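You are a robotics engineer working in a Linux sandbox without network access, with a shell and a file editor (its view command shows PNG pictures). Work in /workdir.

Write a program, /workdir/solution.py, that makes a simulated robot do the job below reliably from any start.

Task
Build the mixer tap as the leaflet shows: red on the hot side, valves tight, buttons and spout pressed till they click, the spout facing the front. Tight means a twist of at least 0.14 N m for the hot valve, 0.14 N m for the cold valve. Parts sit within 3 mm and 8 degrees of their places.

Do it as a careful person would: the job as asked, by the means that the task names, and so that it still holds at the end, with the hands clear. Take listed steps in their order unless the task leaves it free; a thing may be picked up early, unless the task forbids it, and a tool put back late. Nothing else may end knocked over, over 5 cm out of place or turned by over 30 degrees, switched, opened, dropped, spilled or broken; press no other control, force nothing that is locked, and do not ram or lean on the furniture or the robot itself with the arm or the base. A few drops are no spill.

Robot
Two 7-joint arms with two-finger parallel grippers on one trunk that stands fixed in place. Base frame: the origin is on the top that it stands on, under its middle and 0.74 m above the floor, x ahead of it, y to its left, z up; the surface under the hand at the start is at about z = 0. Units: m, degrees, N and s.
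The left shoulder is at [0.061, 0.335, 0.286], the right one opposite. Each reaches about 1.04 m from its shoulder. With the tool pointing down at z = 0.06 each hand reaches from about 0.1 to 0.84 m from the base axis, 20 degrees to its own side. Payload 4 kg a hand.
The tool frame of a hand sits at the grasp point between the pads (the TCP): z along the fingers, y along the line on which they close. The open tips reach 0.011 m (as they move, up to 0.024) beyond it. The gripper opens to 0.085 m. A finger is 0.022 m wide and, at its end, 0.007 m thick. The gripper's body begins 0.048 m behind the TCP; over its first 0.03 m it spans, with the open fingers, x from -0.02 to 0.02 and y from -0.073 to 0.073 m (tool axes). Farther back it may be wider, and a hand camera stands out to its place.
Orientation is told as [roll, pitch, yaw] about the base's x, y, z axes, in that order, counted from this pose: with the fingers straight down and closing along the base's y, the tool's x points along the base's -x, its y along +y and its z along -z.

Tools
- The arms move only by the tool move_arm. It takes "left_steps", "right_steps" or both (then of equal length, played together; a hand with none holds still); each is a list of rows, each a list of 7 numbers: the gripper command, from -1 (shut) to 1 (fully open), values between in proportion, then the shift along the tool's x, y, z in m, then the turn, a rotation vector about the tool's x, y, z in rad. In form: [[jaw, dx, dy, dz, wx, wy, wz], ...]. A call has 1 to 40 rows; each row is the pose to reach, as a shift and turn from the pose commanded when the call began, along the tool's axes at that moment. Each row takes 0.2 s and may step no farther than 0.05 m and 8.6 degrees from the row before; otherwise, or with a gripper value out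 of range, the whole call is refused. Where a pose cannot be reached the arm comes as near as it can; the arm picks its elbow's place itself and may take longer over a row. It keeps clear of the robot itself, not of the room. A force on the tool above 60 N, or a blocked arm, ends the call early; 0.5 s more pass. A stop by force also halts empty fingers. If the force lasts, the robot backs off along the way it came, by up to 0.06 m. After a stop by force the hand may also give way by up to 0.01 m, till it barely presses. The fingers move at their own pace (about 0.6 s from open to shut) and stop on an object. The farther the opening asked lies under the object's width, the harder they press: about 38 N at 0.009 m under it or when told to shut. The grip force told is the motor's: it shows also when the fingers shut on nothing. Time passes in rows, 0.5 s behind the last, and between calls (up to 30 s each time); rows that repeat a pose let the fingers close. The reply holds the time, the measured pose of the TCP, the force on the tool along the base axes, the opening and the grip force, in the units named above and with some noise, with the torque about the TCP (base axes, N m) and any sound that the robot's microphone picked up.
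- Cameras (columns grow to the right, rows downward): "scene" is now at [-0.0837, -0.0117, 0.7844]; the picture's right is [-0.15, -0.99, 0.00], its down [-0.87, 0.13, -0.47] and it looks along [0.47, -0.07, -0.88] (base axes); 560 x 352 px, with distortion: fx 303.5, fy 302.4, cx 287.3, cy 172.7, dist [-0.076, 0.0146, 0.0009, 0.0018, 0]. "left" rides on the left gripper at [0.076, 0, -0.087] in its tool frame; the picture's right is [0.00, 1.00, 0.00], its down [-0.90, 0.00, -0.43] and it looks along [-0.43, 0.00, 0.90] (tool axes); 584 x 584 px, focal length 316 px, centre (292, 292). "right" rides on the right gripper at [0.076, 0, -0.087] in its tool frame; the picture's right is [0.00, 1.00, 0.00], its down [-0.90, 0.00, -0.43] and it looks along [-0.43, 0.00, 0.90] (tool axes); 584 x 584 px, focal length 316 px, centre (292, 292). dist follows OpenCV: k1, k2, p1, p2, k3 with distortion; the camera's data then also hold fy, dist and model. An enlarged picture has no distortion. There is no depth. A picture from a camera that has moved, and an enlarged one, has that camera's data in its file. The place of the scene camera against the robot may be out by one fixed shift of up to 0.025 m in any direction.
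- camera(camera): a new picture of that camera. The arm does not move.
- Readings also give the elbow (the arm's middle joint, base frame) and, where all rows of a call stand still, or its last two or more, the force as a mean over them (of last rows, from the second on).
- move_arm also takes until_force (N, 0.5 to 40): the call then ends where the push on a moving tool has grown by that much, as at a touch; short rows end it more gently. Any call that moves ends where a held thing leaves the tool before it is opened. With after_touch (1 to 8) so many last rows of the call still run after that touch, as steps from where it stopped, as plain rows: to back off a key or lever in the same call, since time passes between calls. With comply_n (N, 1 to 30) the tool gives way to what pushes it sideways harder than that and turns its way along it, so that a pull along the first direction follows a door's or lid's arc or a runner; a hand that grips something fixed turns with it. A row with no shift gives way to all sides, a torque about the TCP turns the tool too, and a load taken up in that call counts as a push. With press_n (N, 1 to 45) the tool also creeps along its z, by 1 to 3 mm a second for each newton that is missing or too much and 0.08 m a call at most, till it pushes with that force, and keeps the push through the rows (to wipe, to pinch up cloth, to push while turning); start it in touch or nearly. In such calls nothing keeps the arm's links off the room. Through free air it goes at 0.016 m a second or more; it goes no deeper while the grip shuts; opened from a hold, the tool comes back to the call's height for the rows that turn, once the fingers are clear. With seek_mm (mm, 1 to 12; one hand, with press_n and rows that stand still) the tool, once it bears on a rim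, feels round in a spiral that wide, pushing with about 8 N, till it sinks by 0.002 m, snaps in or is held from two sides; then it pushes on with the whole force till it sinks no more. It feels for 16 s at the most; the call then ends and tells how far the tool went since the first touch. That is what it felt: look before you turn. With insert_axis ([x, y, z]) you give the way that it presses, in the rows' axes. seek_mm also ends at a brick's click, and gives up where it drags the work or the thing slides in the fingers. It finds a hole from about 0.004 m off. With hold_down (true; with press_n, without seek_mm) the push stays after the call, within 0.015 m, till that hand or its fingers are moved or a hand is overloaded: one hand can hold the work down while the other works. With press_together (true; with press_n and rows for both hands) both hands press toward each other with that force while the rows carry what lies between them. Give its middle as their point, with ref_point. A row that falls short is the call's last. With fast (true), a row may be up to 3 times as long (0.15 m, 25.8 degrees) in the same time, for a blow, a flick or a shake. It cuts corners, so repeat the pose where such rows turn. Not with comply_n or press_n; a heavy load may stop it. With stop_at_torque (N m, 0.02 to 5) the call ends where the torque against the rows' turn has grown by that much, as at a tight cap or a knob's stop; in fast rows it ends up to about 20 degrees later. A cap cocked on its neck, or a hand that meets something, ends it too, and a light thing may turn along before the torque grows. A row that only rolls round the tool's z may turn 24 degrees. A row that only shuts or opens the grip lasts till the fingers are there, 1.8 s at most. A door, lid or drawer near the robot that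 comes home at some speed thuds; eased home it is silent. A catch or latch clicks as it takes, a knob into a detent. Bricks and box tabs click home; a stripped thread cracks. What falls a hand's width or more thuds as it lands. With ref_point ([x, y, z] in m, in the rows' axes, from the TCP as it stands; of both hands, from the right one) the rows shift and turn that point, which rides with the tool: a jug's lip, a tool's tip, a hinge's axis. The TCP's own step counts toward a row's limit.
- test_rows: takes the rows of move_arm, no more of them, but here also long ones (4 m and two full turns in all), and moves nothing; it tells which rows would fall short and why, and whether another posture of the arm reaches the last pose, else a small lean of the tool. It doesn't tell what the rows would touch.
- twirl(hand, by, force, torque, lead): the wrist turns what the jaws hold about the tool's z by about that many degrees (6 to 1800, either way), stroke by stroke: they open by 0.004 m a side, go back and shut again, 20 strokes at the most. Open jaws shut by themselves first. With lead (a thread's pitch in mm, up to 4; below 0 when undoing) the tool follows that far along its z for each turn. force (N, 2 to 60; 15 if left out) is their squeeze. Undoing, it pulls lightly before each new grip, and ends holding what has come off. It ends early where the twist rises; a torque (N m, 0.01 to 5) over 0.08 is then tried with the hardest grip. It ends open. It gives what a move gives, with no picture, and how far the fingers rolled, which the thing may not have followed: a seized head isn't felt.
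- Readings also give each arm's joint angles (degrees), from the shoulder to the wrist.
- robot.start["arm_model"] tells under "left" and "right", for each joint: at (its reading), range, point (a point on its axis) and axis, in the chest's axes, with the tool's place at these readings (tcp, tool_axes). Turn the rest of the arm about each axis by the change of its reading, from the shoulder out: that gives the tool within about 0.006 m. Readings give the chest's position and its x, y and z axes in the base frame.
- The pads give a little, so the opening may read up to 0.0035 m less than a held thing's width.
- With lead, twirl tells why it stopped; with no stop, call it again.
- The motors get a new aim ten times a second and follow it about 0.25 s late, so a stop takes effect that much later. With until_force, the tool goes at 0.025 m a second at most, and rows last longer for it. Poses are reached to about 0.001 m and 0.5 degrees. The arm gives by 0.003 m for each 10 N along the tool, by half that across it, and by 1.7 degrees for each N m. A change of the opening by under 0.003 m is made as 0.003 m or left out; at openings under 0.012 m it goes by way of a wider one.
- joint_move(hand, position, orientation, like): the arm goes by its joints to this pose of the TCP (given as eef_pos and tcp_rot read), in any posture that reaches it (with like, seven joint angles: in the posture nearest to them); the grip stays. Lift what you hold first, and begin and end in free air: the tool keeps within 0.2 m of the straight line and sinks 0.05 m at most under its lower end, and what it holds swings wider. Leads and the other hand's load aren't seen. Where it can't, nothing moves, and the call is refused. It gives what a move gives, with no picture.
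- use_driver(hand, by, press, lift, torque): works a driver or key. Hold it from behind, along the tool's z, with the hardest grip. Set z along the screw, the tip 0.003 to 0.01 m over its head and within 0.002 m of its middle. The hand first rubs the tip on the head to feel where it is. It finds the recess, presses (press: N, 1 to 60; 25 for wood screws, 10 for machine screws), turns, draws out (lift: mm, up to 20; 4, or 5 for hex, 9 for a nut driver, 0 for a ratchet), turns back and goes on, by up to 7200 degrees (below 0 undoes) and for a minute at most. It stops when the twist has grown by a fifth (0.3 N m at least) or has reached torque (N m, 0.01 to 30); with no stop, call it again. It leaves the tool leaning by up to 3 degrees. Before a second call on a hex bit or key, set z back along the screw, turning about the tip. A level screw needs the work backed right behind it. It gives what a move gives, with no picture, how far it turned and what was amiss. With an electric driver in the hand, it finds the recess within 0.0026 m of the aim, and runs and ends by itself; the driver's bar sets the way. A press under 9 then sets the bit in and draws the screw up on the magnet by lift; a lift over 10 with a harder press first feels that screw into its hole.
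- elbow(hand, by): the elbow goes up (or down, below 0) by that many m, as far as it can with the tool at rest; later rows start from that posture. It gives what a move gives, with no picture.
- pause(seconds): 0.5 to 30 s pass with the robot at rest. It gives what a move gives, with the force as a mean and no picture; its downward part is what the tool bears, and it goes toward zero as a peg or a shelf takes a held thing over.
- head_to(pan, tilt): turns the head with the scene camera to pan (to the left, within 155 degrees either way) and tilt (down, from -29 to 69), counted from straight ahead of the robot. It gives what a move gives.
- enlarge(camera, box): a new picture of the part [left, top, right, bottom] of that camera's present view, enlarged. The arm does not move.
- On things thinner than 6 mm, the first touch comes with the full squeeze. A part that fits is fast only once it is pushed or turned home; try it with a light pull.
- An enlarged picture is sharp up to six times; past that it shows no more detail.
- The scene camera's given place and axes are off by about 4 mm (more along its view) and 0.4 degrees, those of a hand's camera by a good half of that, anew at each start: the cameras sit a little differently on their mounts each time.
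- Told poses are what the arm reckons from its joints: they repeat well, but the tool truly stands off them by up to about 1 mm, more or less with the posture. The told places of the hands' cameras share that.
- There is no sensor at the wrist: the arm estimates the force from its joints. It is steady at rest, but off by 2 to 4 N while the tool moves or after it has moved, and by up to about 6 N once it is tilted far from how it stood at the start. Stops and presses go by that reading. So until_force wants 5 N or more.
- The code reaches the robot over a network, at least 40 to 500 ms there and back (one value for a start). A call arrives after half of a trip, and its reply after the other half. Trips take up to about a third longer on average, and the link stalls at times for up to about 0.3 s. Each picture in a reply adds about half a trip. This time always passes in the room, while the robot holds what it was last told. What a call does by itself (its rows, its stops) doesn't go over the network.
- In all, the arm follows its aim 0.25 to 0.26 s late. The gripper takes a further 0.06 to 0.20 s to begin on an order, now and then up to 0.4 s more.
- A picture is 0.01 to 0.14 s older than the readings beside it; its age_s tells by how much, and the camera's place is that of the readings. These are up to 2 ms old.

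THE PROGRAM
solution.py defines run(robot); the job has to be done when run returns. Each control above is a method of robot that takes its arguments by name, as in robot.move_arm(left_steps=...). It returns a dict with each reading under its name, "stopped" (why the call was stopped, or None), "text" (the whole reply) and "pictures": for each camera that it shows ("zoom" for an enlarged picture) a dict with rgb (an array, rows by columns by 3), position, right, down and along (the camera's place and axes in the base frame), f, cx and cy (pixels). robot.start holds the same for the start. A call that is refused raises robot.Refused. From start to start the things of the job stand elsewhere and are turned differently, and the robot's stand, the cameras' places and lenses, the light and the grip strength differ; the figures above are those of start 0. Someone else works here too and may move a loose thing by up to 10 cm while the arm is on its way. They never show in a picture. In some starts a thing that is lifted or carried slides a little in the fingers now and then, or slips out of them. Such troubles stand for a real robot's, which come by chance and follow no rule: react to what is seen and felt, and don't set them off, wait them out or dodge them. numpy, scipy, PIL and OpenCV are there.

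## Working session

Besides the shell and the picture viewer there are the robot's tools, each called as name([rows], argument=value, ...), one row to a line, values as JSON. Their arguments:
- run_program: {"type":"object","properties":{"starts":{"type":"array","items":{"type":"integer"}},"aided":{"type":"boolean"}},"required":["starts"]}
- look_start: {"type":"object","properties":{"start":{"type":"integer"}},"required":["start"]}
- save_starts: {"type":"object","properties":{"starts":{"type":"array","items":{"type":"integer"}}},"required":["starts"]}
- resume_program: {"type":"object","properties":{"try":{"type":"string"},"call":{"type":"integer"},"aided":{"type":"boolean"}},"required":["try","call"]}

Start 0 reads:
clock: 0.0
left_eef_pos: [0.5377, 0.0759, 0.321]
left_tcp_rot: [0.0, 0.0, 0.0]
left_ft_force: [0.0, 0.0, 0.0]
left_moment: [0.0, 0.0, 0.0]
left_opening: 0.0852
left_finger_force: 0.0
left_joint angles: [15.1, 35.2, -26.9, 58.3, 15.0, 89.5, 142.3]
left_elbow: [0.2931, 0.2731, 0.6307]
right_eef_pos: [0.3588, -0.2863, 0.352]
right_tcp_rot: [0.0, 0.0, 0.2]
right_ft_force: [0.0, 0.0, 0.0]
right_moment: [0.0, 0.0, 0.0]
right_opening: 0.0852
right_finger_force: 0.1
right_joint angles: [113.3, -31.6, 67.4, 101.0, 29.0, 92.1, 132.0]
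right_elbow: [0.154, -0.524, 0.647]
chest position: [-0.0001, -0.0, 0.2858]
chest axes: [[1.0, 0.0, 0.0], [0.0, 1.0, 0.0], [0.0, 0.0, 1.0]]
head pan, tilt: [-8.7, 61.7]
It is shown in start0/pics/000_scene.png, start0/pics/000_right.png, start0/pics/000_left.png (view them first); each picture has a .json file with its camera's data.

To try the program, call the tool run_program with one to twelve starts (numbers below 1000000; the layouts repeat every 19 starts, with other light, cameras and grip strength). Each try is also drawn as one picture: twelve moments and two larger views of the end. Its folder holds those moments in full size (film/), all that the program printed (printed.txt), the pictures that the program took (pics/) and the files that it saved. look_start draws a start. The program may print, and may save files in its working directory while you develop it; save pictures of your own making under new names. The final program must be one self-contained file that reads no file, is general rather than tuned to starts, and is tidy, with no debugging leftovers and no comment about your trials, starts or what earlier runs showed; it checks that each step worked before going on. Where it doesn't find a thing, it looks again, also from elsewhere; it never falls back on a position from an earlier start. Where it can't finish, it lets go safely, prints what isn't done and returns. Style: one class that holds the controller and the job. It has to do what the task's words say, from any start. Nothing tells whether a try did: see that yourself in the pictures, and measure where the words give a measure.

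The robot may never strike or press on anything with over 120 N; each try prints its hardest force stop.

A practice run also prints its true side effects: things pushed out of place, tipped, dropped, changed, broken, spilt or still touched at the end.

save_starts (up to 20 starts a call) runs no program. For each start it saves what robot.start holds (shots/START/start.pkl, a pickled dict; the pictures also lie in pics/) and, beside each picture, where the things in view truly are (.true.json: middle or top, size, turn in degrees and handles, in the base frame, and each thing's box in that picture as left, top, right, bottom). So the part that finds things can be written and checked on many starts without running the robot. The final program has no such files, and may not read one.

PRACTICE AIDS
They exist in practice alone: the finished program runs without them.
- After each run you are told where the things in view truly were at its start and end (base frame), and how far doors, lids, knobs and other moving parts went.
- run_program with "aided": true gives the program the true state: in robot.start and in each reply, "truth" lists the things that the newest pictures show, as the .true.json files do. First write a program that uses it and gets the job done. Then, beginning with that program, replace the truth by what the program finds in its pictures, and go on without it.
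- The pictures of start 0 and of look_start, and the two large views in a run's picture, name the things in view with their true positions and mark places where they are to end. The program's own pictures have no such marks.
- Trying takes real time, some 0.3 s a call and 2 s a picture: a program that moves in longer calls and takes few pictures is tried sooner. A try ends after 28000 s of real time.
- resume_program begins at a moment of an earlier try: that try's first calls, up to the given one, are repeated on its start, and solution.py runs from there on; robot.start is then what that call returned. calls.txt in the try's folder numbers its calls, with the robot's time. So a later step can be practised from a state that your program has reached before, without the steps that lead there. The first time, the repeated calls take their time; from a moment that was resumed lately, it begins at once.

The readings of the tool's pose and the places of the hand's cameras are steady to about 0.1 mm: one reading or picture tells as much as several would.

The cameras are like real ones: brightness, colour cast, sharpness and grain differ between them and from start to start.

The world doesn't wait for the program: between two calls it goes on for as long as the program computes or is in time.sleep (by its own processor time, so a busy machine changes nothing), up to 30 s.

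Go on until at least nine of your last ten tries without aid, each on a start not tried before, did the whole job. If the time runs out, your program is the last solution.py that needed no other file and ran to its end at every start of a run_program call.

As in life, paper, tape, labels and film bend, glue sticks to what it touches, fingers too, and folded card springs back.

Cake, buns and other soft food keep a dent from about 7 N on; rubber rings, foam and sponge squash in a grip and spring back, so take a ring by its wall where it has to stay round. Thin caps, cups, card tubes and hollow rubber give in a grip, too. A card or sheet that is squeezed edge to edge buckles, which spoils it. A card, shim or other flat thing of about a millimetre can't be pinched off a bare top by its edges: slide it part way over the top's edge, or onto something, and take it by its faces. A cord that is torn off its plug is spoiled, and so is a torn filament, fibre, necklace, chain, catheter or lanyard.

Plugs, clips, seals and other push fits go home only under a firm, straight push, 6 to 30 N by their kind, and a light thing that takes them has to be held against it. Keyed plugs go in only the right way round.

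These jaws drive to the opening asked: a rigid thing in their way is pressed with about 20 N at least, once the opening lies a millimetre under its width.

```bash
cd /workdir; ls -laR . | head -50; for f in start0/pics/*.json; do echo $f; cat $f; echo; done; nproc; free -g; python3 -V
```

```text
.:
total 16
drwxr-xr-x  4 agent agent 4096 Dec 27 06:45 .
drwxr-xr-x 22 root  root  4096 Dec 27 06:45 ..
drwxr-xr-x  2 agent agent 4096 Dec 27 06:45 pics
drwxr-xr-x  3 agent agent 4096 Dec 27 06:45 start0

./pics:
total 8
drwxr-xr-x 2 agent agent 4096 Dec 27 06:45 .
drwxr-xr-x 4 agent agent 4096 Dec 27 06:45 ..

./start0:
total 12
drwxr-xr-x 3 agent agent 4096 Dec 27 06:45 .
drwxr-xr-x 4 agent agent 4096 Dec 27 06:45 ..
drwxr-xr-x 2 agent agent 4096 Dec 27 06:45 pics

./start0/pics:
total 1216
drwxr-xr-x 2 agent agent   4096 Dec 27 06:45 .
drwxr-xr-x 3 agent agent   4096 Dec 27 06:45 ..
-rw-r--r-- 1 agent agent    195 Jan  1  1970 000_left.json
-rw-r--r-- 1 agent agent 442264 Jan  1  1970 000_left.png
-rw-r--r-- 1 agent agent    195 Jan  1  1970 000_right.json
-rw-r--r-- 1 agent agent 480517 Jan  1  1970 000_right.png
-rw-r--r-- 1 agent agent    276 Jan  1  1970 000_scene.json
-rw-r--r-- 1 agent agent 297446 Jan  1  1970 000_scene.png
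start0/pics/000_left.json
{"position": [0.4612, 0.0764, 0.4073], "right": [0.0004, 1.0, -0.0005], "down": [0.9033, -0.0001, 0.429], "along": [0.429, -0.0005, -0.9033], "f": 316.5, "cx": 292.0, "cy": 292.0, "age_s": 0.042}
start0/pics/000_right.json
{"position": [0.2824, -0.2861, 0.4389], "right": [-0.004, 1.0, -0.0007], "down": [0.9031, 0.004, 0.4295], "along": [0.4295, 0.0011, -0.9031], "f": 316.5, "cx": 292.0, "cy": 292.0, "age_s": 0.036}
start0/pics/000_scene.json
{"position": [-0.0837, -0.0117, 0.7844], "right": [-0.1513, -0.9885, 0.0], "down": [-0.87, 0.1332, -0.4747], "along": [0.4693, -0.0718, -0.8801], "f": 303.5, "cx": 287.3, "cy": 172.7, "fy": 302.4, "dist": [-0.076, 0.0146, 0.0009, 0.0018, 0], "model": "radial", "age_s": 0.028}
2
               total        used        free      shared  buff/cache   available
Mem:               3           0           3           0           0           3
Swap:              0           0           0
Python 3.13.15
```

View /workdir/start0/pics/000_scene.png

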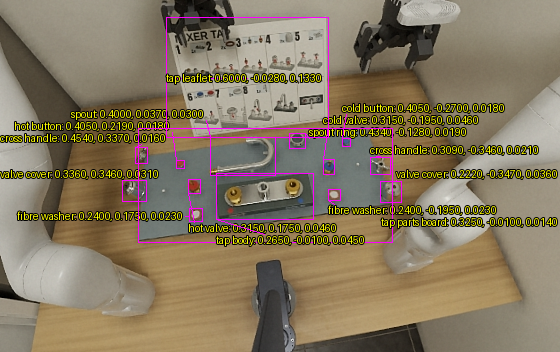

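View /workdir/start0/pics/000_right.png

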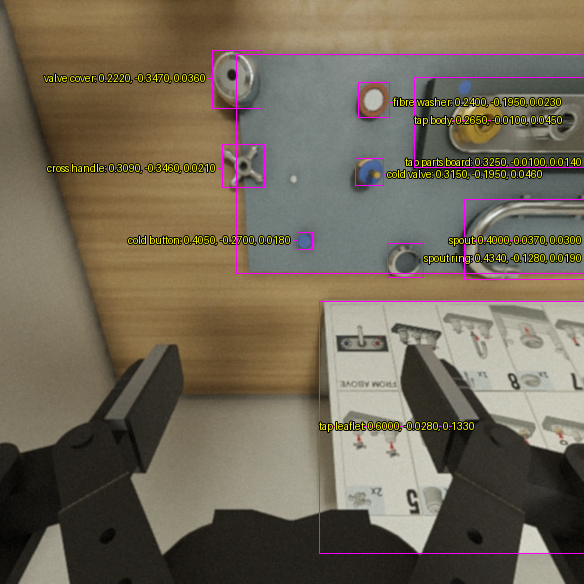

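View /workdir/start0/pics/000_left.png

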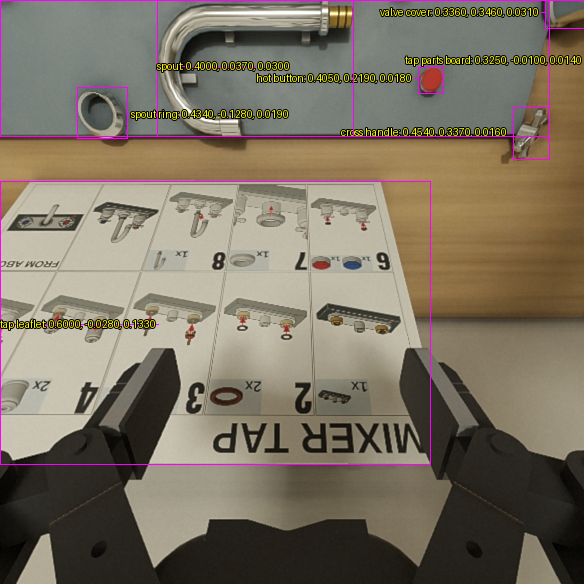

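save_starts(starts=[0,1,2,3,4,5,6,7,8,9,10,11,12,13,14,15,16,17,18])

```text
shots/0: start.pkl, pics/000_scene.true.json, pics/000_right.true.json, pics/000_left.true.json
shots/1: start.pkl, pics/000_scene.true.json, pics/000_right.true.json, pics/000_left.true.json
shots/2: start.pkl, pics/000_scene.true.json, pics/000_right.true.json, pics/000_left.true.json
shots/3: start.pkl, pics/000_scene.true.json, pics/000_right.true.json, pics/000_left.true.json
shots/4: start.pkl, pics/000_scene.true.json, pics/000_right.true.json, pics/000_left.true.json
shots/5: start.pkl, pics/000_scene.true.json, pics/000_right.true.json, pics/000_left.true.json
shots/6: start.pkl, pics/000_scene.true.json, pics/000_right.true.json, pics/000_left.true.json
shots/7: start.pkl, pics/000_scene.true.json, pics/000_right.true.json, pics/000_left.true.json
shots/8: start.pkl, pics/000_scene.true.json, pics/000_right.true.json, pics/000_left.true.json
shots/9: start.pkl, pics/000_scene.true.json, pics/000_right.true.json, pics/000_left.true.json
shots/10: start.pkl, pics/000_scene.true.json, pics/000_right.true.json, pics/000_left.true.json
shots/11: start.pkl, pics/000_scene.true.json, pics/000_right.true.json, pics/000_left.true.json
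shots/12: start.pkl, pics/000_scene.true.json, pics/000_right.true.json, pics/000_left.true.json
shots/13: start.pkl, pics/000_scene.true.json, pics/000_right.true.json, pics/000_left.true.json
shots/14: start.pkl, pics/000_scene.true.json, pics/000_right.true.json, pics/000_left.true.json
shots/15: start.pkl, pics/000_scene.true.json, pics/000_right.true.json, pics/000_left.true.json
shots/16: start.pkl, pics/000_scene.true.json, pics/000_right.true.json, pics/000_left.true.json
shots/17: start.pkl, pics/000_scene.true.json, pics/000_right.true.json, pics/000_left.true.json
shots/18: start.pkl, pics/000_scene.true.json, pics/000_right.true.json, pics/000_left.true.json
```

```bash
cd /workdir; ls -la shots/0 shots/0/pics; cat shots/0/pics/000_scene.true.json; python3 -c "
import pickle
d=pickle.load(open('shots/0/start.pkl','rb'))
for k,v in d.items():
    if k=='pictures':
        for c,p in v.items(): print(c,{a:(b.shape if a=='rgb' else b) for a,b in p.items()})
    else: print(k,v)
"; pip list 2>/dev/null
```

```text
shots/0:
total 2596
drwxr-xr-x  3 agent agent    4096 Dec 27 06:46 .
drwxr-xr-x 21 agent agent    4096 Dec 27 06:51 ..
drwxr-xr-x  2 agent agent    4096 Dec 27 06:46 pics
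-rw-r--r--  1 agent agent 2642475 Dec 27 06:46 start.pkl

shots/0/pics:
total 1232
drwxr-xr-x 2 agent agent   4096 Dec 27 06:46 .
drwxr-xr-x 3 agent agent   4096 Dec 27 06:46 ..
-rw-r--r-- 1 agent agent    195 Jan  1  1970 000_left.json
-rw-r--r-- 1 agent agent 448246 Jan  1  1970 000_left.png
-rw-r--r-- 1 agent agent   2356 Jan  1  1970 000_left.true.json
-rw-r--r-- 1 agent agent    195 Jan  1  1970 000_right.json
-rw-r--r-- 1 agent agent 493117 Jan  1  1970 000_right.png
-rw-r--r-- 1 agent agent   2454 Jan  1  1970 000_right.true.json
-rw-r--r-- 1 agent agent    276 Jan  1  1970 000_scene.json
-rw-r--r-- 1 agent agent 281986 Jan  1  1970 000_scene.png
-rw-r--r-- 1 agent agent   2602 Jan  1  1970 000_scene.true.json
{"time_s": 0.0, "things": [{"name": "fibre washer", "centre": [0.24, 0.175, 0.023], "size": [0.034, 0.034, 0.004], "yaw": -90.0, "tilt": 0, "foot_top_z": [0.021, 0.025], "box": [189, 208, 202, 221]}, {"name": "valve cover", "centre": [0.336, 0.346, 0.031], "size": [0.047, 0.047, 0.047], "yaw": -148.0, "tilt": 24, "foot_top_z": [-0.004, 0.065], "box": [122, 180, 146, 201]}, {"name": "cross handle", "centre": [0.454, 0.337, 0.016], "size": [0.057, 0.057, 0.018], "yaw": -164.0, "tilt": 45, "foot_top_z": [-0.019, 0.05], "box": [135, 147, 147, 163]}, {"name": "fibre washer", "centre": [0.24, -0.195, 0.023], "size": [0.034, 0.034, 0.004], "yaw": -90.0, "tilt": 0, "foot_top_z": [0.021, 0.025], "box": [328, 189, 340, 200]}, {"name": "valve cover", "centre": [0.222, -0.347, 0.036], "size": [0.047, 0.047, 0.047], "yaw": 136.0, "tilt": 0, "foot_top_z": [0.012, 0.059], "box": [380, 181, 401, 202]}, {"name": "cross handle", "centre": [0.309, -0.346, 0.021], "size": [0.057, 0.057, 0.018], "yaw": -36.0, "tilt": 0, "foot_top_z": [0.012, 0.03], "box": [370, 157, 390, 174]},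 {"name": "spout ring", "centre": [0.434, -0.128, 0.019], "size": [0.048, 0.048, 0.014], "yaw": -75.0, "tilt": 0, "foot_top_z": [0.012, 0.026], "box": [289, 133, 305, 148]}, {"name": "hot valve", "centre": [0.315, 0.175, 0.046], "size": [0.03, 0.03, 0.063], "yaw": -90.0, "tilt": 0, "foot_top_z": [0.014, 0.077], "box": [188, 179, 200, 193]}, {"name": "hot button", "centre": [0.405, 0.219, 0.018], "size": [0.021, 0.021, 0.012], "yaw": 5.0, "tilt": 0, "foot_top_z": [0.012, 0.024], "box": [176, 160, 184, 168]}, {"name": "cold valve", "centre": [0.315, -0.195, 0.046], "size": [0.03, 0.03, 0.063], "yaw": -90.0, "tilt": 0, "foot_top_z": [0.014, 0.077], "box": [323, 159, 334, 174]}, {"name": "cold button", "centre": [0.405, -0.27, 0.018], "size": [0.021, 0.021, 0.012], "yaw": -90.0, "tilt": 0, "foot_top_z": [0.012, 0.024], "box": [342, 138, 350, 146]}, {"name": "spout", "centre": [0.4, 0.037, 0.03], "size": [0.027, 0.114, 0.19], "yaw": 20.0, "tilt": 90, "foot_top_z": [0.016, 0.044], "box": [210, 137, 275, 175]}, {"name": "tap leaflet", "centre": [0.6, -0.028, 0.133], "size": [0.42, 0.193, 0.265], "yaw": -90.0, "tilt": 0, "foot_top_z": [0.0, 0.265], "box": [166, 17, 328, 137]}, {"name": "tap parts board", "centre": [0.325, -0.01, 0.014], "size": [0.68, 0.26, 0.028], "yaw": -90.0, "tilt": 0, "foot_top_z": [0.0, 0.028], "box": [138, 128, 392, 242]}, {"name": "tap body", "centre": [0.265, -0.01, 0.045], "size": [0.25, 0.09, 0.066], "yaw": -90.0, "tilt": 0, "foot_top_z": [0.012, 0.078], "box": [216, 173, 313, 219]}]}stopped None
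text clock: 0.0
left_eef_pos: [0.5377, 0.0759, 0.321]
left_tcp_rot: [0.0, 0.0, 0.0]
left_ft_force: [0.0, 0.0, 0.0]
left_moment: [0.0, 0.0, 0.0]
left_opening: 0.0852
left_finger_force: 0.0
left_joint angles: [15.1, 35.2, -26.9, 58.3, 15.0, 89.5, 142.3]
left_elbow: [0.2931, 0.2731, 0.6307]
right_eef_pos: [0.3588, -0.2863, 0.352]
right_tcp_rot: [0.0, 0.0, 0.2]
right_ft_force: [0.0, 0.0, 0.0]
right_moment: [0.0, 0.0, 0.0]
right_opening: 0.0852
right_finger_force: 0.1
right_joint angles: [113.3, -31.6, 67.4, 101.0, 29.0, 92.1, 132.0]
right_elbow: [0.154, -0.524, 0.647]
chest position: [-0.0001, -0.0, 0.2858]
chest axes: [[1.0, 0.0, 0.0], [0.0, 1.0, 0.0], [0.0, 0.0, 1.0]]
head pan, tilt: [-8.7, 61.7]
clock 0.0
left_eef_pos [0.5377, 0.0759, 0.321]
left_tcp_rot [0.0, 0.0, 0.0]
left_ft_force [0.0, 0.0, 0.0]
left_moment [0.0, 0.0, 0.0]
left_opening 0.0852
left_finger_force 0.0
left_joint angles [15.1, 35.2, -26.9, 58.3, 15.0, 89.5, 142.3]
left_elbow [0.2931, 0.2731, 0.6307]
right_eef_pos [0.3588, -0.2863, 0.352]
right_tcp_rot [0.0, 0.0, 0.2]
right_ft_force [0.0, 0.0, 0.0]
right_moment [0.0, 0.0, 0.0]
right_opening 0.0852
right_finger_force 0.1
right_joint angles [113.3, -31.6, 67.4, 101.0, 29.0, 92.1, 132.0]
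right_elbow [0.154, -0.524, 0.647]
chest position [-0.0001, -0.0, 0.2858]
chest axes [[1.0, 0.0, 0.0], [0.0, 1.0, 0.0], [0.0, 0.0, 1.0]]
head pan, tilt [-8.7, 61.7]
scene {'position': array([-0.0837, -0.0117,  0.7844]), 'right': array([-0.1513, -0.9885,  0.    ]), 'down': array([-0.87  ,  0.1332, -0.4747]), 'along': array([ 0.4693, -0.0718, -0.8801]), 'f': 303.5, 'cx': 287.3, 'cy': 172.7, 'fy': 302.4, 'dist': array([-0.076 ,  0.0146,  0.0009,  0.0018,  0.    ]), 'model': 'radial', 'age_s': 0.028, 'rgb': (352, 560, 3)}
right {'position': array([ 0.2824, -0.2861,  0.4389]), 'right': array([-4.e-03,  1.e+00, -7.e-04]), 'down': array([0.9031, 0.004 , 0.4295]), 'along': array([ 0.4295,  0.0011, -0.9031]), 'f': 316.5, 'cx': 292.0, 'cy': 292.0, 'age_s': 0.036, 'rgb': (584, 584, 3)}
left {'position': array([0.4612, 0.0764, 0.4073]), 'right': array([ 4.e-04,  1.e+00, -5.e-04]), 'down': array([ 9.033e-01, -1.000e-04,  4.290e-01]), 'along': array([ 4.290e-01, -5.000e-04, -9.033e-01]), 'f': 316.5, 'cx': 292.0, 'cy': 292.0, 'age_s': 0.042, 'rgb': (584, 584, 3)}
arm_model {'left': {'at': [15.07, 35.17, -26.85, 58.33, 15.03, 89.54, 142.32], 'range': [[-175.0, 175.0], [-126.0, 126.0], [-175.0, 175.0], [2.0, 145.0], [-175.0, 175.0], [-117.0, 117.0], [-175.0, 175.0]], 'point': [[0.06, 0.33, -0.1283], [0.0614, 0.3352, 0.0], [0.1801, 0.3098, 0.172], [0.2933, 0.2735, 0.3457], [0.4545, 0.1412, 0.3456], [0.5382, 0.0763, 0.3447], [0.538, 0.0761, 0.1773]], 'axis': [[0.0, 0.0, -1.0], [0.26, 0.9656, 0.0], [0.5561, -0.1497, 0.8175], [0.5885, 0.7655, -0.2602], [0.7914, -0.6112, -0.0082], [0.6112, 0.7914, -0.0008], [-0.0006, -0.0006, -1.0]], 'slides': [False, False, False, False, False, False, False], 'tcp': [0.5379, 0.076, 0.0352], 'tool_axes': [[-1.0, 0.0001, 0.0006], [0.0001, 1.0, -0.0006], [-0.0006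, -0.0006, -1.0]]}, 'right': {'at': [113.32, -31.63, 67.43, 100.96, 29.0, 92.07, 132.04], 'range': [[-175.0, 175.0], [-126.0, 126.0], [-175.0, 175.0], [2.0, 145.0], [-175.0, 175.0], [-117.0, 117.0], [-175.0, 175.0]], 'point': [[0.06, -0.33, -0.1283], [0.0649, -0.3279, 0.0], [0.1145, -0.4267, 0.1792], [0.1539, -0.5243, 0.3614], [0.2885, -0.3654, 0.3719], [0.3589, -0.2864, 0.3757], [0.3588, -0.2864, 0.2082]], 'axis': [[0.0, 0.0, 1.0], [-0.9183, -0.3958, 0.0], [-0.2075, 0.4816, -0.8515], [-0.6637, 0.5702, 0.4842], [-0.6661, -0.745, -0.0357], [-0.7455, 0.6665, -0.0004], [0.0, 0.0006, 1.0]], 'slides': [False, False, False, False, False, False, False], 'tcp': [0.3588, -0.2865, 0.0662], 'tool_axes': [[-1.0, -0.0043, 0.0], [-0.0043, 1.0, -0.0006], [0.0, -0.0006, -1.0]]}}
```

```bash
cd /workdir; cat > mont.py <<'E'
import sys
from PIL import Image, ImageDraw
def mont(files,out,cols,scale=1.0,labels=None):
    ims=[Image.open(f).convert('RGB') if isinstance(f,str) else Image.fromarray(f) for f in files]
    w=int(max(i.width for i in ims)*scale);h=int(max(i.height for i in ims)*scale)
    rows=(len(ims)+cols-1)//cols
    M=Image.new('RGB',(w*cols,h*rows))
    for k,i in enumerate(ims):
        i=i.resize((int(i.width*scale),int(i.height*scale)),Image.LANCZOS)
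        d=ImageDraw.Draw(i)
        t=labels[k] if labels else (files[k][-28:] if isinstance(files[k],str) else str(k))
        d.rectangle((0,0,6*len(t)+4,12),fill=(0,0,0))
        d.text((2,0),t,fill=(255,255,0))
        M.paste(i,((k%cols)*w,(k//cols)*h))
    M.save(out)
if __name__=='__main__':
    mont(sys.argv[4:],sys.argv[1],int(sys.argv[2]),float(sys.argv[3]))
E
mkdir -p v; python3 mont.py v/a.png 3 1 shots/{0,1,2,3,4,5,6,7,8}/pics/000_scene.png;  python3 mont.py v/b.png 3 1 shots/{9,10,11,12,13,14,15,16,17,18}/pics/000_scene.png
python3 - <<'E'
import json,pickle
for s in range(19):
    d=pickle.load(open(f'shots/{s}/start.pkl','rb'))
    print(s,d['left_eef_pos'],d['left_tcp_rot'],d['right_eef_pos'],d['right_tcp_rot'],d['head pan, tilt'],d['chest position'],d['pictures']['scene']['position'],d['pictures']['scene']['rgb'].shape,d['pictures']['left']['rgb'].shape,d['pictures']['left']['f'])
    T=json.load(open(f'shots/{s}/pics/000_scene.true.json'))['things']
    if s<7:
      for t in T: print('    ',t['name'],t['centre'],t['size'],t['yaw'],t['tilt'])
E
```

```text
0 [0.5377, 0.0759, 0.321] [0.0, 0.0, 0.0] [0.3588, -0.2863, 0.352] [0.0, 0.0, 0.2] [-8.7, 61.7] [-0.0001, -0.0, 0.2858] [-0.0837 -0.0117  0.7844] (352, 560, 3) (584, 584, 3) 316.5
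     fibre washer [0.24, 0.175, 0.023] [0.034, 0.034, 0.004] -90.0 0
     valve cover [0.336, 0.346, 0.031] [0.047, 0.047, 0.047] -148.0 24
     cross handle [0.454, 0.337, 0.016] [0.057, 0.057, 0.018] -164.0 45
     fibre washer [0.24, -0.195, 0.023] [0.034, 0.034, 0.004] -90.0 0
     valve cover [0.222, -0.347, 0.036] [0.047, 0.047, 0.047] 136.0 0
     cross handle [0.309, -0.346, 0.021] [0.057, 0.057, 0.018] -36.0 0
     spout ring [0.434, -0.128, 0.019] [0.048, 0.048, 0.014] -75.0 0
     hot valve [0.315, 0.175, 0.046] [0.03, 0.03, 0.063] -90.0 0
     hot button [0.405, 0.219, 0.018] [0.021, 0.021, 0.012] 5.0 0
     cold valve [0.315, -0.195, 0.046] [0.03, 0.03, 0.063] -90.0 0
     cold button [0.405, -0.27, 0.018] [0.021, 0.021, 0.012] -90.0 0
     spout [0.4, 0.037, 0.03] [0.027, 0.114, 0.19] 20.0 90
     tap leaflet [0.6, -0.028, 0.133] [0.42, 0.193, 0.265] -90.0 0
     tap parts board [0.325, -0.01, 0.014] [0.68, 0.26, 0.028] -90.0 0
     tap body [0.265, -0.01, 0.045] [0.25, 0.09, 0.066] -90.0 0
1 [0.3669, 0.0836, 0.3249] [0.0, 0.0, 0.0] [0.4176, -0.3475, 0.3092] [0.1, -0.1, 0.0] [5.5, 62.2] [0.0001, -0.0003, 0.2856] [-0.0841  0.0072  0.7836] (352, 560, 3) (584, 584, 3) 316.5
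     fibre washer [0.24, 0.175, 0.023] [0.034, 0.034, 0.004] -90.0 0
     valve cover [0.469, 0.357, 0.023] [0.047, 0.047, 0.047] 137.0 90
     cross handle [0.301, 0.279, 0.021] [0.057, 0.057, 0.018] 164.0 0
     fibre washer [0.24, -0.195, 0.023] [0.034, 0.034, 0.004] -90.0 0
     valve cover [0.167, -0.276, 0.024] [0.047, 0.047, 0.047] 105.0 0
     cross handle [0.263, -0.31, 0.021] [0.057, 0.057, 0.018] -106.0 0
     spout ring [0.38, -0.115, 0.019] [0.048, 0.048, 0.014] 22.0 0
     hot valve [0.315, 0.175, 0.046] [0.03, 0.03, 0.063] -90.0 0
     hot button [0.405, 0.25, 0.018] [0.021, 0.021, 0.012] -90.0 0
     cold valve [0.315, -0.195, 0.046] [0.03, 0.03, 0.063] -90.0 0
     cold button [0.388, -0.282, 0.018] [0.021, 0.021, 0.012] -65.0 0
     spout [0.4, 0.037, 0.03] [0.027, 0.114, 0.19] 20.0 90
     tap body [0.265, -0.01, 0.045] [0.25, 0.09, 0.066] -90.0 0
     tap parts board [0.325, -0.01, 0.014] [0.68, 0.26, 0.028] -90.0 0
     tap leaflet [0.596, -0.077, 0.133] [0.42, 0.193, 0.265] -91.0 0
2 [0.4034, 0.2204, 0.2988] [0.0, 0.0, 0.0] [0.4449, -0.1166, 0.3218] [0.0, 0.0, 0.0] [10.1, 60.2] [-0.0002, 0.0, 0.2858] [-0.0818  0.0139  0.7864] (352, 560, 3) (584, 584, 3) 316.5
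     fibre washer [0.29, 0.275, 0.023] [0.034, 0.034, 0.004] -90.0 0
     valve cover [0.308, 0.405, 0.036] [0.047, 0.047, 0.047] -7.0 0
     cross handle [0.439, 0.444, 0.011] [0.057, 0.057, 0.018] 112.0 13
     fibre washer [0.29, -0.095, 0.023] [0.034, 0.034, 0.004] -90.0 0
     valve cover [0.275, -0.214, 0.036] [0.047, 0.047, 0.047] -114.0 0
     cross handle [0.48, -0.264, 0.014] [0.057, 0.057, 0.018] 160.0 37
     spout ring [0.485, -0.063, 0.019] [0.048, 0.048, 0.014] 168.0 0
     hot valve [0.365, 0.275, 0.046] [0.03, 0.03, 0.063] -90.0 0
     hot button [0.455, 0.35, 0.018] [0.021, 0.021, 0.012] -90.0 0
     cold valve [0.365, -0.095, 0.046] [0.03, 0.03, 0.063] -90.0 0
     cold button [0.436, -0.175, 0.018] [0.021, 0.021, 0.012] 8.0 0
     spout [0.45, 0.137, 0.03] [0.027, 0.114, 0.19] 20.0 90
     tap body [0.315, 0.09, 0.045] [0.25, 0.09, 0.066] -90.0 0
     tap parts board [0.375, 0.09, 0.014] [0.68, 0.26, 0.028] -90.0 0
     tap leaflet [0.634, 0.027, 0.133] [0.42, 0.193, 0.265] -92.0 0
3 [0.4105, 0.2063, 0.2997] [0.0, 0.0, 0.0] [0.4992, -0.2141, 0.267] [0.0, 0.0, 0.0] [7.9, 64.6] [0.0001, 0.0, 0.2858] [-0.0882  0.01    0.7805] (352, 560, 3) (584, 584, 3) 316.5
     fibre washer [0.29, 0.275, 0.023] [0.034, 0.034, 0.004] -90.0 0
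     valve cover [0.295, 0.365, 0.036] [0.047, 0.047, 0.047] -90.0 0
     cross handle [0.436, 0.421, 0.021] [0.057, 0.057, 0.018] 170.0 0
     fibre washer [0.29, -0.095, 0.023] [0.034, 0.034, 0.004] -90.0 0
     valve cover [0.228, -0.22, 0.03] [0.047, 0.047, 0.047] 55.0 22
     cross handle [0.326, -0.221, 0.021] [0.057, 0.057, 0.018] 49.0 0
     spout ring [0.478, -0.025, 0.019] [0.048, 0.048, 0.014] -32.0 0
     hot valve [0.365, 0.275, 0.046] [0.03, 0.03, 0.063] -90.0 0
     hot button [0.443, 0.323, 0.018] [0.021, 0.021, 0.012] -90.0 0
     cold valve [0.365, -0.095, 0.046] [0.03, 0.03, 0.063] -90.0 0
     cold button [0.442, -0.133, 0.018] [0.021, 0.021, 0.012] 39.0 0
     spout [0.45, 0.137, 0.03] [0.027, 0.114, 0.19] 20.0 90
     tap body [0.315, 0.09, 0.045] [0.25, 0.09, 0.066] -90.0 0
     tap parts board [0.375, 0.09, 0.014] [0.68, 0.26, 0.028] -90.0 0
     tap leaflet [0.628, 0.094, 0.133] [0.42, 0.193, 0.265] -91.0 0
4 [0.4562, 0.0564, 0.3712] [-0.1, 0.1, 0.0] [0.4109, -0.3562, 0.3127] [0.0, -0.1, -0.1] [-17.5, 53.2] [0.0001, 0.0001, 0.2856] [-0.0746 -0.027   0.7967] (352, 560, 3) (584, 584, 3) 316.5
     fibre washer [0.24, 0.175, 0.023] [0.034, 0.034, 0.004] -90.0 0
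     valve cover [0.405, 0.346, 0.031] [0.047, 0.047, 0.047] 74.0 23
     cross handle [0.317, 0.318, 0.021] [0.057, 0.057, 0.018] -89.0 0
     fibre washer [0.24, -0.195, 0.023] [0.034, 0.034, 0.004] -90.0 0
     valve cover [0.191, -0.369, 0.029] [0.047, 0.047, 0.047] 40.0 16
     cross handle [0.325, -0.321, 0.021] [0.057, 0.057, 0.018] 150.0 0
     spout ring [0.391, -0.153, 0.019] [0.048, 0.048, 0.014] -135.0 0
     hot valve [0.315, 0.175, 0.046] [0.03, 0.03, 0.063] -90.0 0
     hot button [0.419, 0.232, 0.018] [0.021, 0.021, 0.012] 174.0 0
     cold valve [0.315, -0.195, 0.046] [0.03, 0.03, 0.063] -90.0 0
     cold button [0.403, -0.281, 0.018] [0.021, 0.021, 0.012] -90.0 0
     spout [0.4, 0.037, 0.03] [0.027, 0.114, 0.19] 20.0 90
     tap leaflet [0.596, 0.046, 0.133] [0.42, 0.193, 0.265] -91.0 0
     tap parts board [0.325, -0.01, 0.014] [0.68, 0.26, 0.028] -90.0 0
     tap body [0.265, -0.01, 0.045] [0.25, 0.09, 0.066] -90.0 0
5 [0.4296, 0.1643, 0.2963] [0.0, 0.0, 0.0] [0.4701, -0.273, 0.3526] [0.0, -0.1, 0.0] [4.5, 59.0] [0.0, -0.0, 0.2857] [-0.0789  0.0063  0.788 ] (352, 560, 3) (584, 584, 3) 316.5
     fibre washer [0.29, 0.225, 0.023] [0.034, 0.034, 0.004] -90.0 0
     valve cover [0.295, 0.315, 0.036] [0.047, 0.047, 0.047] -90.0 0
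     cross handle [0.361, 0.373, 0.021] [0.057, 0.057, 0.018] 4.0 0
     fibre washer [0.29, -0.145, 0.023] [0.034, 0.034, 0.004] -90.0 0
     valve cover [0.286, -0.271, 0.036] [0.047, 0.047, 0.047] 150.0 0
     cross handle [0.399, -0.224, 0.021] [0.057, 0.057, 0.018] -80.0 0
     spout ring [0.412, -0.087, 0.019] [0.048, 0.048, 0.014] -81.0 0
     hot valve [0.365, 0.225, 0.046] [0.03, 0.03, 0.063] -90.0 0
     hot button [0.455, 0.3, 0.018] [0.021, 0.021, 0.012] -90.0 0
     cold valve [0.365, -0.145, 0.046] [0.03, 0.03, 0.063] -90.0 0
     cold button [0.455, -0.22, 0.018] [0.021, 0.021, 0.012] -90.0 0
     spout [0.45, 0.087, 0.03] [0.027, 0.114, 0.19] 20.0 90
     tap body [0.315, 0.04, 0.045] [0.25, 0.09, 0.066] -90.0 0
     tap parts board [0.375, 0.04, 0.014] [0.68, 0.26, 0.028] -90.0 0
     tap leaflet [0.641, 0.032, 0.133] [0.42, 0.193, 0.265] -87.0 0
6 [0.4284, 0.1671, 0.3162] [0.0, 0.0, 0.0] [0.4897, -0.2361, 0.2638] [0.0, -0.1, -0.1] [-11.9, 67.5] [0.0001, 0.0, 0.2857] [-0.0939 -0.014   0.777 ] (352, 560, 3) (584, 584, 3) 316.5
     fibre washer [0.29, 0.225, 0.023] [0.034, 0.034, 0.004] -90.0 0
     valve cover [0.295, 0.315, 0.036] [0.047, 0.047, 0.047] -90.0 0
     cross handle [0.375, 0.315, 0.021] [0.057, 0.057, 0.018] -110.0 0
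     fibre washer [0.29, -0.145, 0.023] [0.034, 0.034, 0.004] -90.0 0
     valve cover [0.251, -0.322, 0.029] [0.047, 0.047, 0.047] 96.0 17
     cross handle [0.4, -0.28, 0.021] [0.057, 0.057, 0.018] 137.0 0
     spout ring [0.477, -0.058, 0.019] [0.048, 0.048, 0.014] 142.0 0
     hot valve [0.365, 0.225, 0.046] [0.03, 0.03, 0.063] -90.0 0
     hot button [0.463, 0.266, 0.018] [0.021, 0.021, 0.012] -35.0 0
     cold valve [0.365, -0.145, 0.046] [0.03, 0.03, 0.063] -90.0 0
     cold button [0.446, -0.199, 0.018] [0.021, 0.021, 0.012] -146.0 0
     spout [0.45, 0.087, 0.03] [0.027, 0.114, 0.19] 20.0 90
     tap leaflet [0.628, 0.036, 0.133] [0.42, 0.193, 0.265] -91.0 0
     tap body [0.315, 0.04, 0.045] [0.25, 0.09, 0.066] -90.0 0
     tap parts board [0.375, 0.04, 0.014] [0.68, 0.26, 0.028] -90.0 0
7 [0.4048, 0.2186, 0.3534] [0.0, 0.0, 0.0] [0.4294, -0.1653, 0.2678] [-0.1, -0.1, 0.0] [21.4, 57.0] [-0.0002, 0.0, 0.2858] [-0.0815  0.0307  0.791 ] (352, 560, 3) (584, 584, 3) 316.5
8 [0.4229, 0.1806, 0.3159] [0.0, 0.0, 0.0] [0.502, -0.2101, 0.2777] [0.0, 0.0, -0.1] [3.9, 58.5] [0.0002, 0.0001, 0.2856] [-0.0782  0.0056  0.7887] (352, 560, 3) (584, 584, 3) 316.5
9 [0.5432, 0.0139, 0.3051] [0.0, 0.0, 0.0] [0.4439, -0.4576, 0.3236] [-0.1, 0.0, 0.0] [-14.9, 61.0] [0.0001, 0.0001, 0.2857] [-0.0843 -0.0201  0.7853] (352, 560, 3) (584, 584, 3) 316.5
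10 [0.3669, 0.0855, 0.3584] [0.0, -0.1, 0.0] [0.3544, -0.2923, 0.3397] [0.0, 0.0, 0.1] [5.1, 64.3] [0.0001, -0.0001, 0.2858] [-0.0874  0.0065  0.7809] (352, 560, 3) (584, 584, 3) 316.5
11 [0.5107, 0.1841, 0.2791] [0.0, 0.0, -0.1] [0.4202, -0.1872, 0.3296] [0.1, 0.0, -0.1] [15.2, 68.8] [0.0001, 0.0, 0.2857] [-0.0969  0.0172  0.7756] (352, 560, 3) (584, 584, 3) 316.5
12 [0.4596, 0.0003, 0.3601] [0.0, 0.0, 0.0] [0.3921, -0.3759, 0.3188] [0.0, 0.0, 0.0] [-13.8, 60.9] [0.0, -0.0001, 0.2858] [-0.084  -0.0187  0.7854] (352, 560, 3) (584, 584, 3) 316.5
13 [0.4407, 0.1309, 0.3103] [0.1, 0.0, 0.0] [0.4316, -0.1588, 0.3077] [0.0, 0.0, 0.0] [-2.3, 68.8] [-0.0002, 0.0, 0.2858] [-0.0946 -0.0026  0.7755] (352, 560, 3) (584, 584, 3) 316.5
14 [0.4281, 0.1679, 0.3374] [0.0, 0.0, 0.0] [0.4893, -0.2359, 0.3175] [0.0, 0.0, 0.0] [6.1, 61.4] [-0.0001, -0.0, 0.2859] [-0.0829  0.0083  0.7847] (352, 560, 3) (584, 584, 3) 316.5
15 [0.4198, 0.1875, 0.3262] [0.0, 0.0, 0.0] [0.4218, -0.1828, 0.3567] [0.1, -0.1, 0.0] [2.5, 58.8] [-0.0002, 0.0001, 0.2859] [-0.0784  0.0036  0.7884] (352, 560, 3) (584, 584, 3) 316.5
16 [0.3652, 0.09, 0.3672] [0.0, 0.0, 0.0] [0.3821, -0.2558, 0.3679] [0.0, -0.1, 0.0] [3.3, 61.6] [0.0001, -0.0, 0.2859] [-0.0828  0.0044  0.7845] (352, 560, 3) (584, 584, 3) 316.5
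17 [0.368, 0.0788, 0.3327] [0.0, 0.0, 0.0] [0.4836, -0.2481, 0.335] [0.0, 0.0, 0.0] [5.1, 63.7] [-0.0001, 0.0002, 0.2859] [-0.0863  0.0066  0.7817] (352, 560, 3) (584, 584, 3) 316.5
18 [0.4576, 0.0437, 0.3718] [0.0, 0.0, 0.0] [0.3729, -0.2693, 0.3589] [0.0, 0.0, 0.0] [-1.1, 61.3] [-0.0, 0.0, 0.2857] [-0.0823 -0.0015  0.7848] (352, 560, 3) (584, 584, 3) 316.5
```

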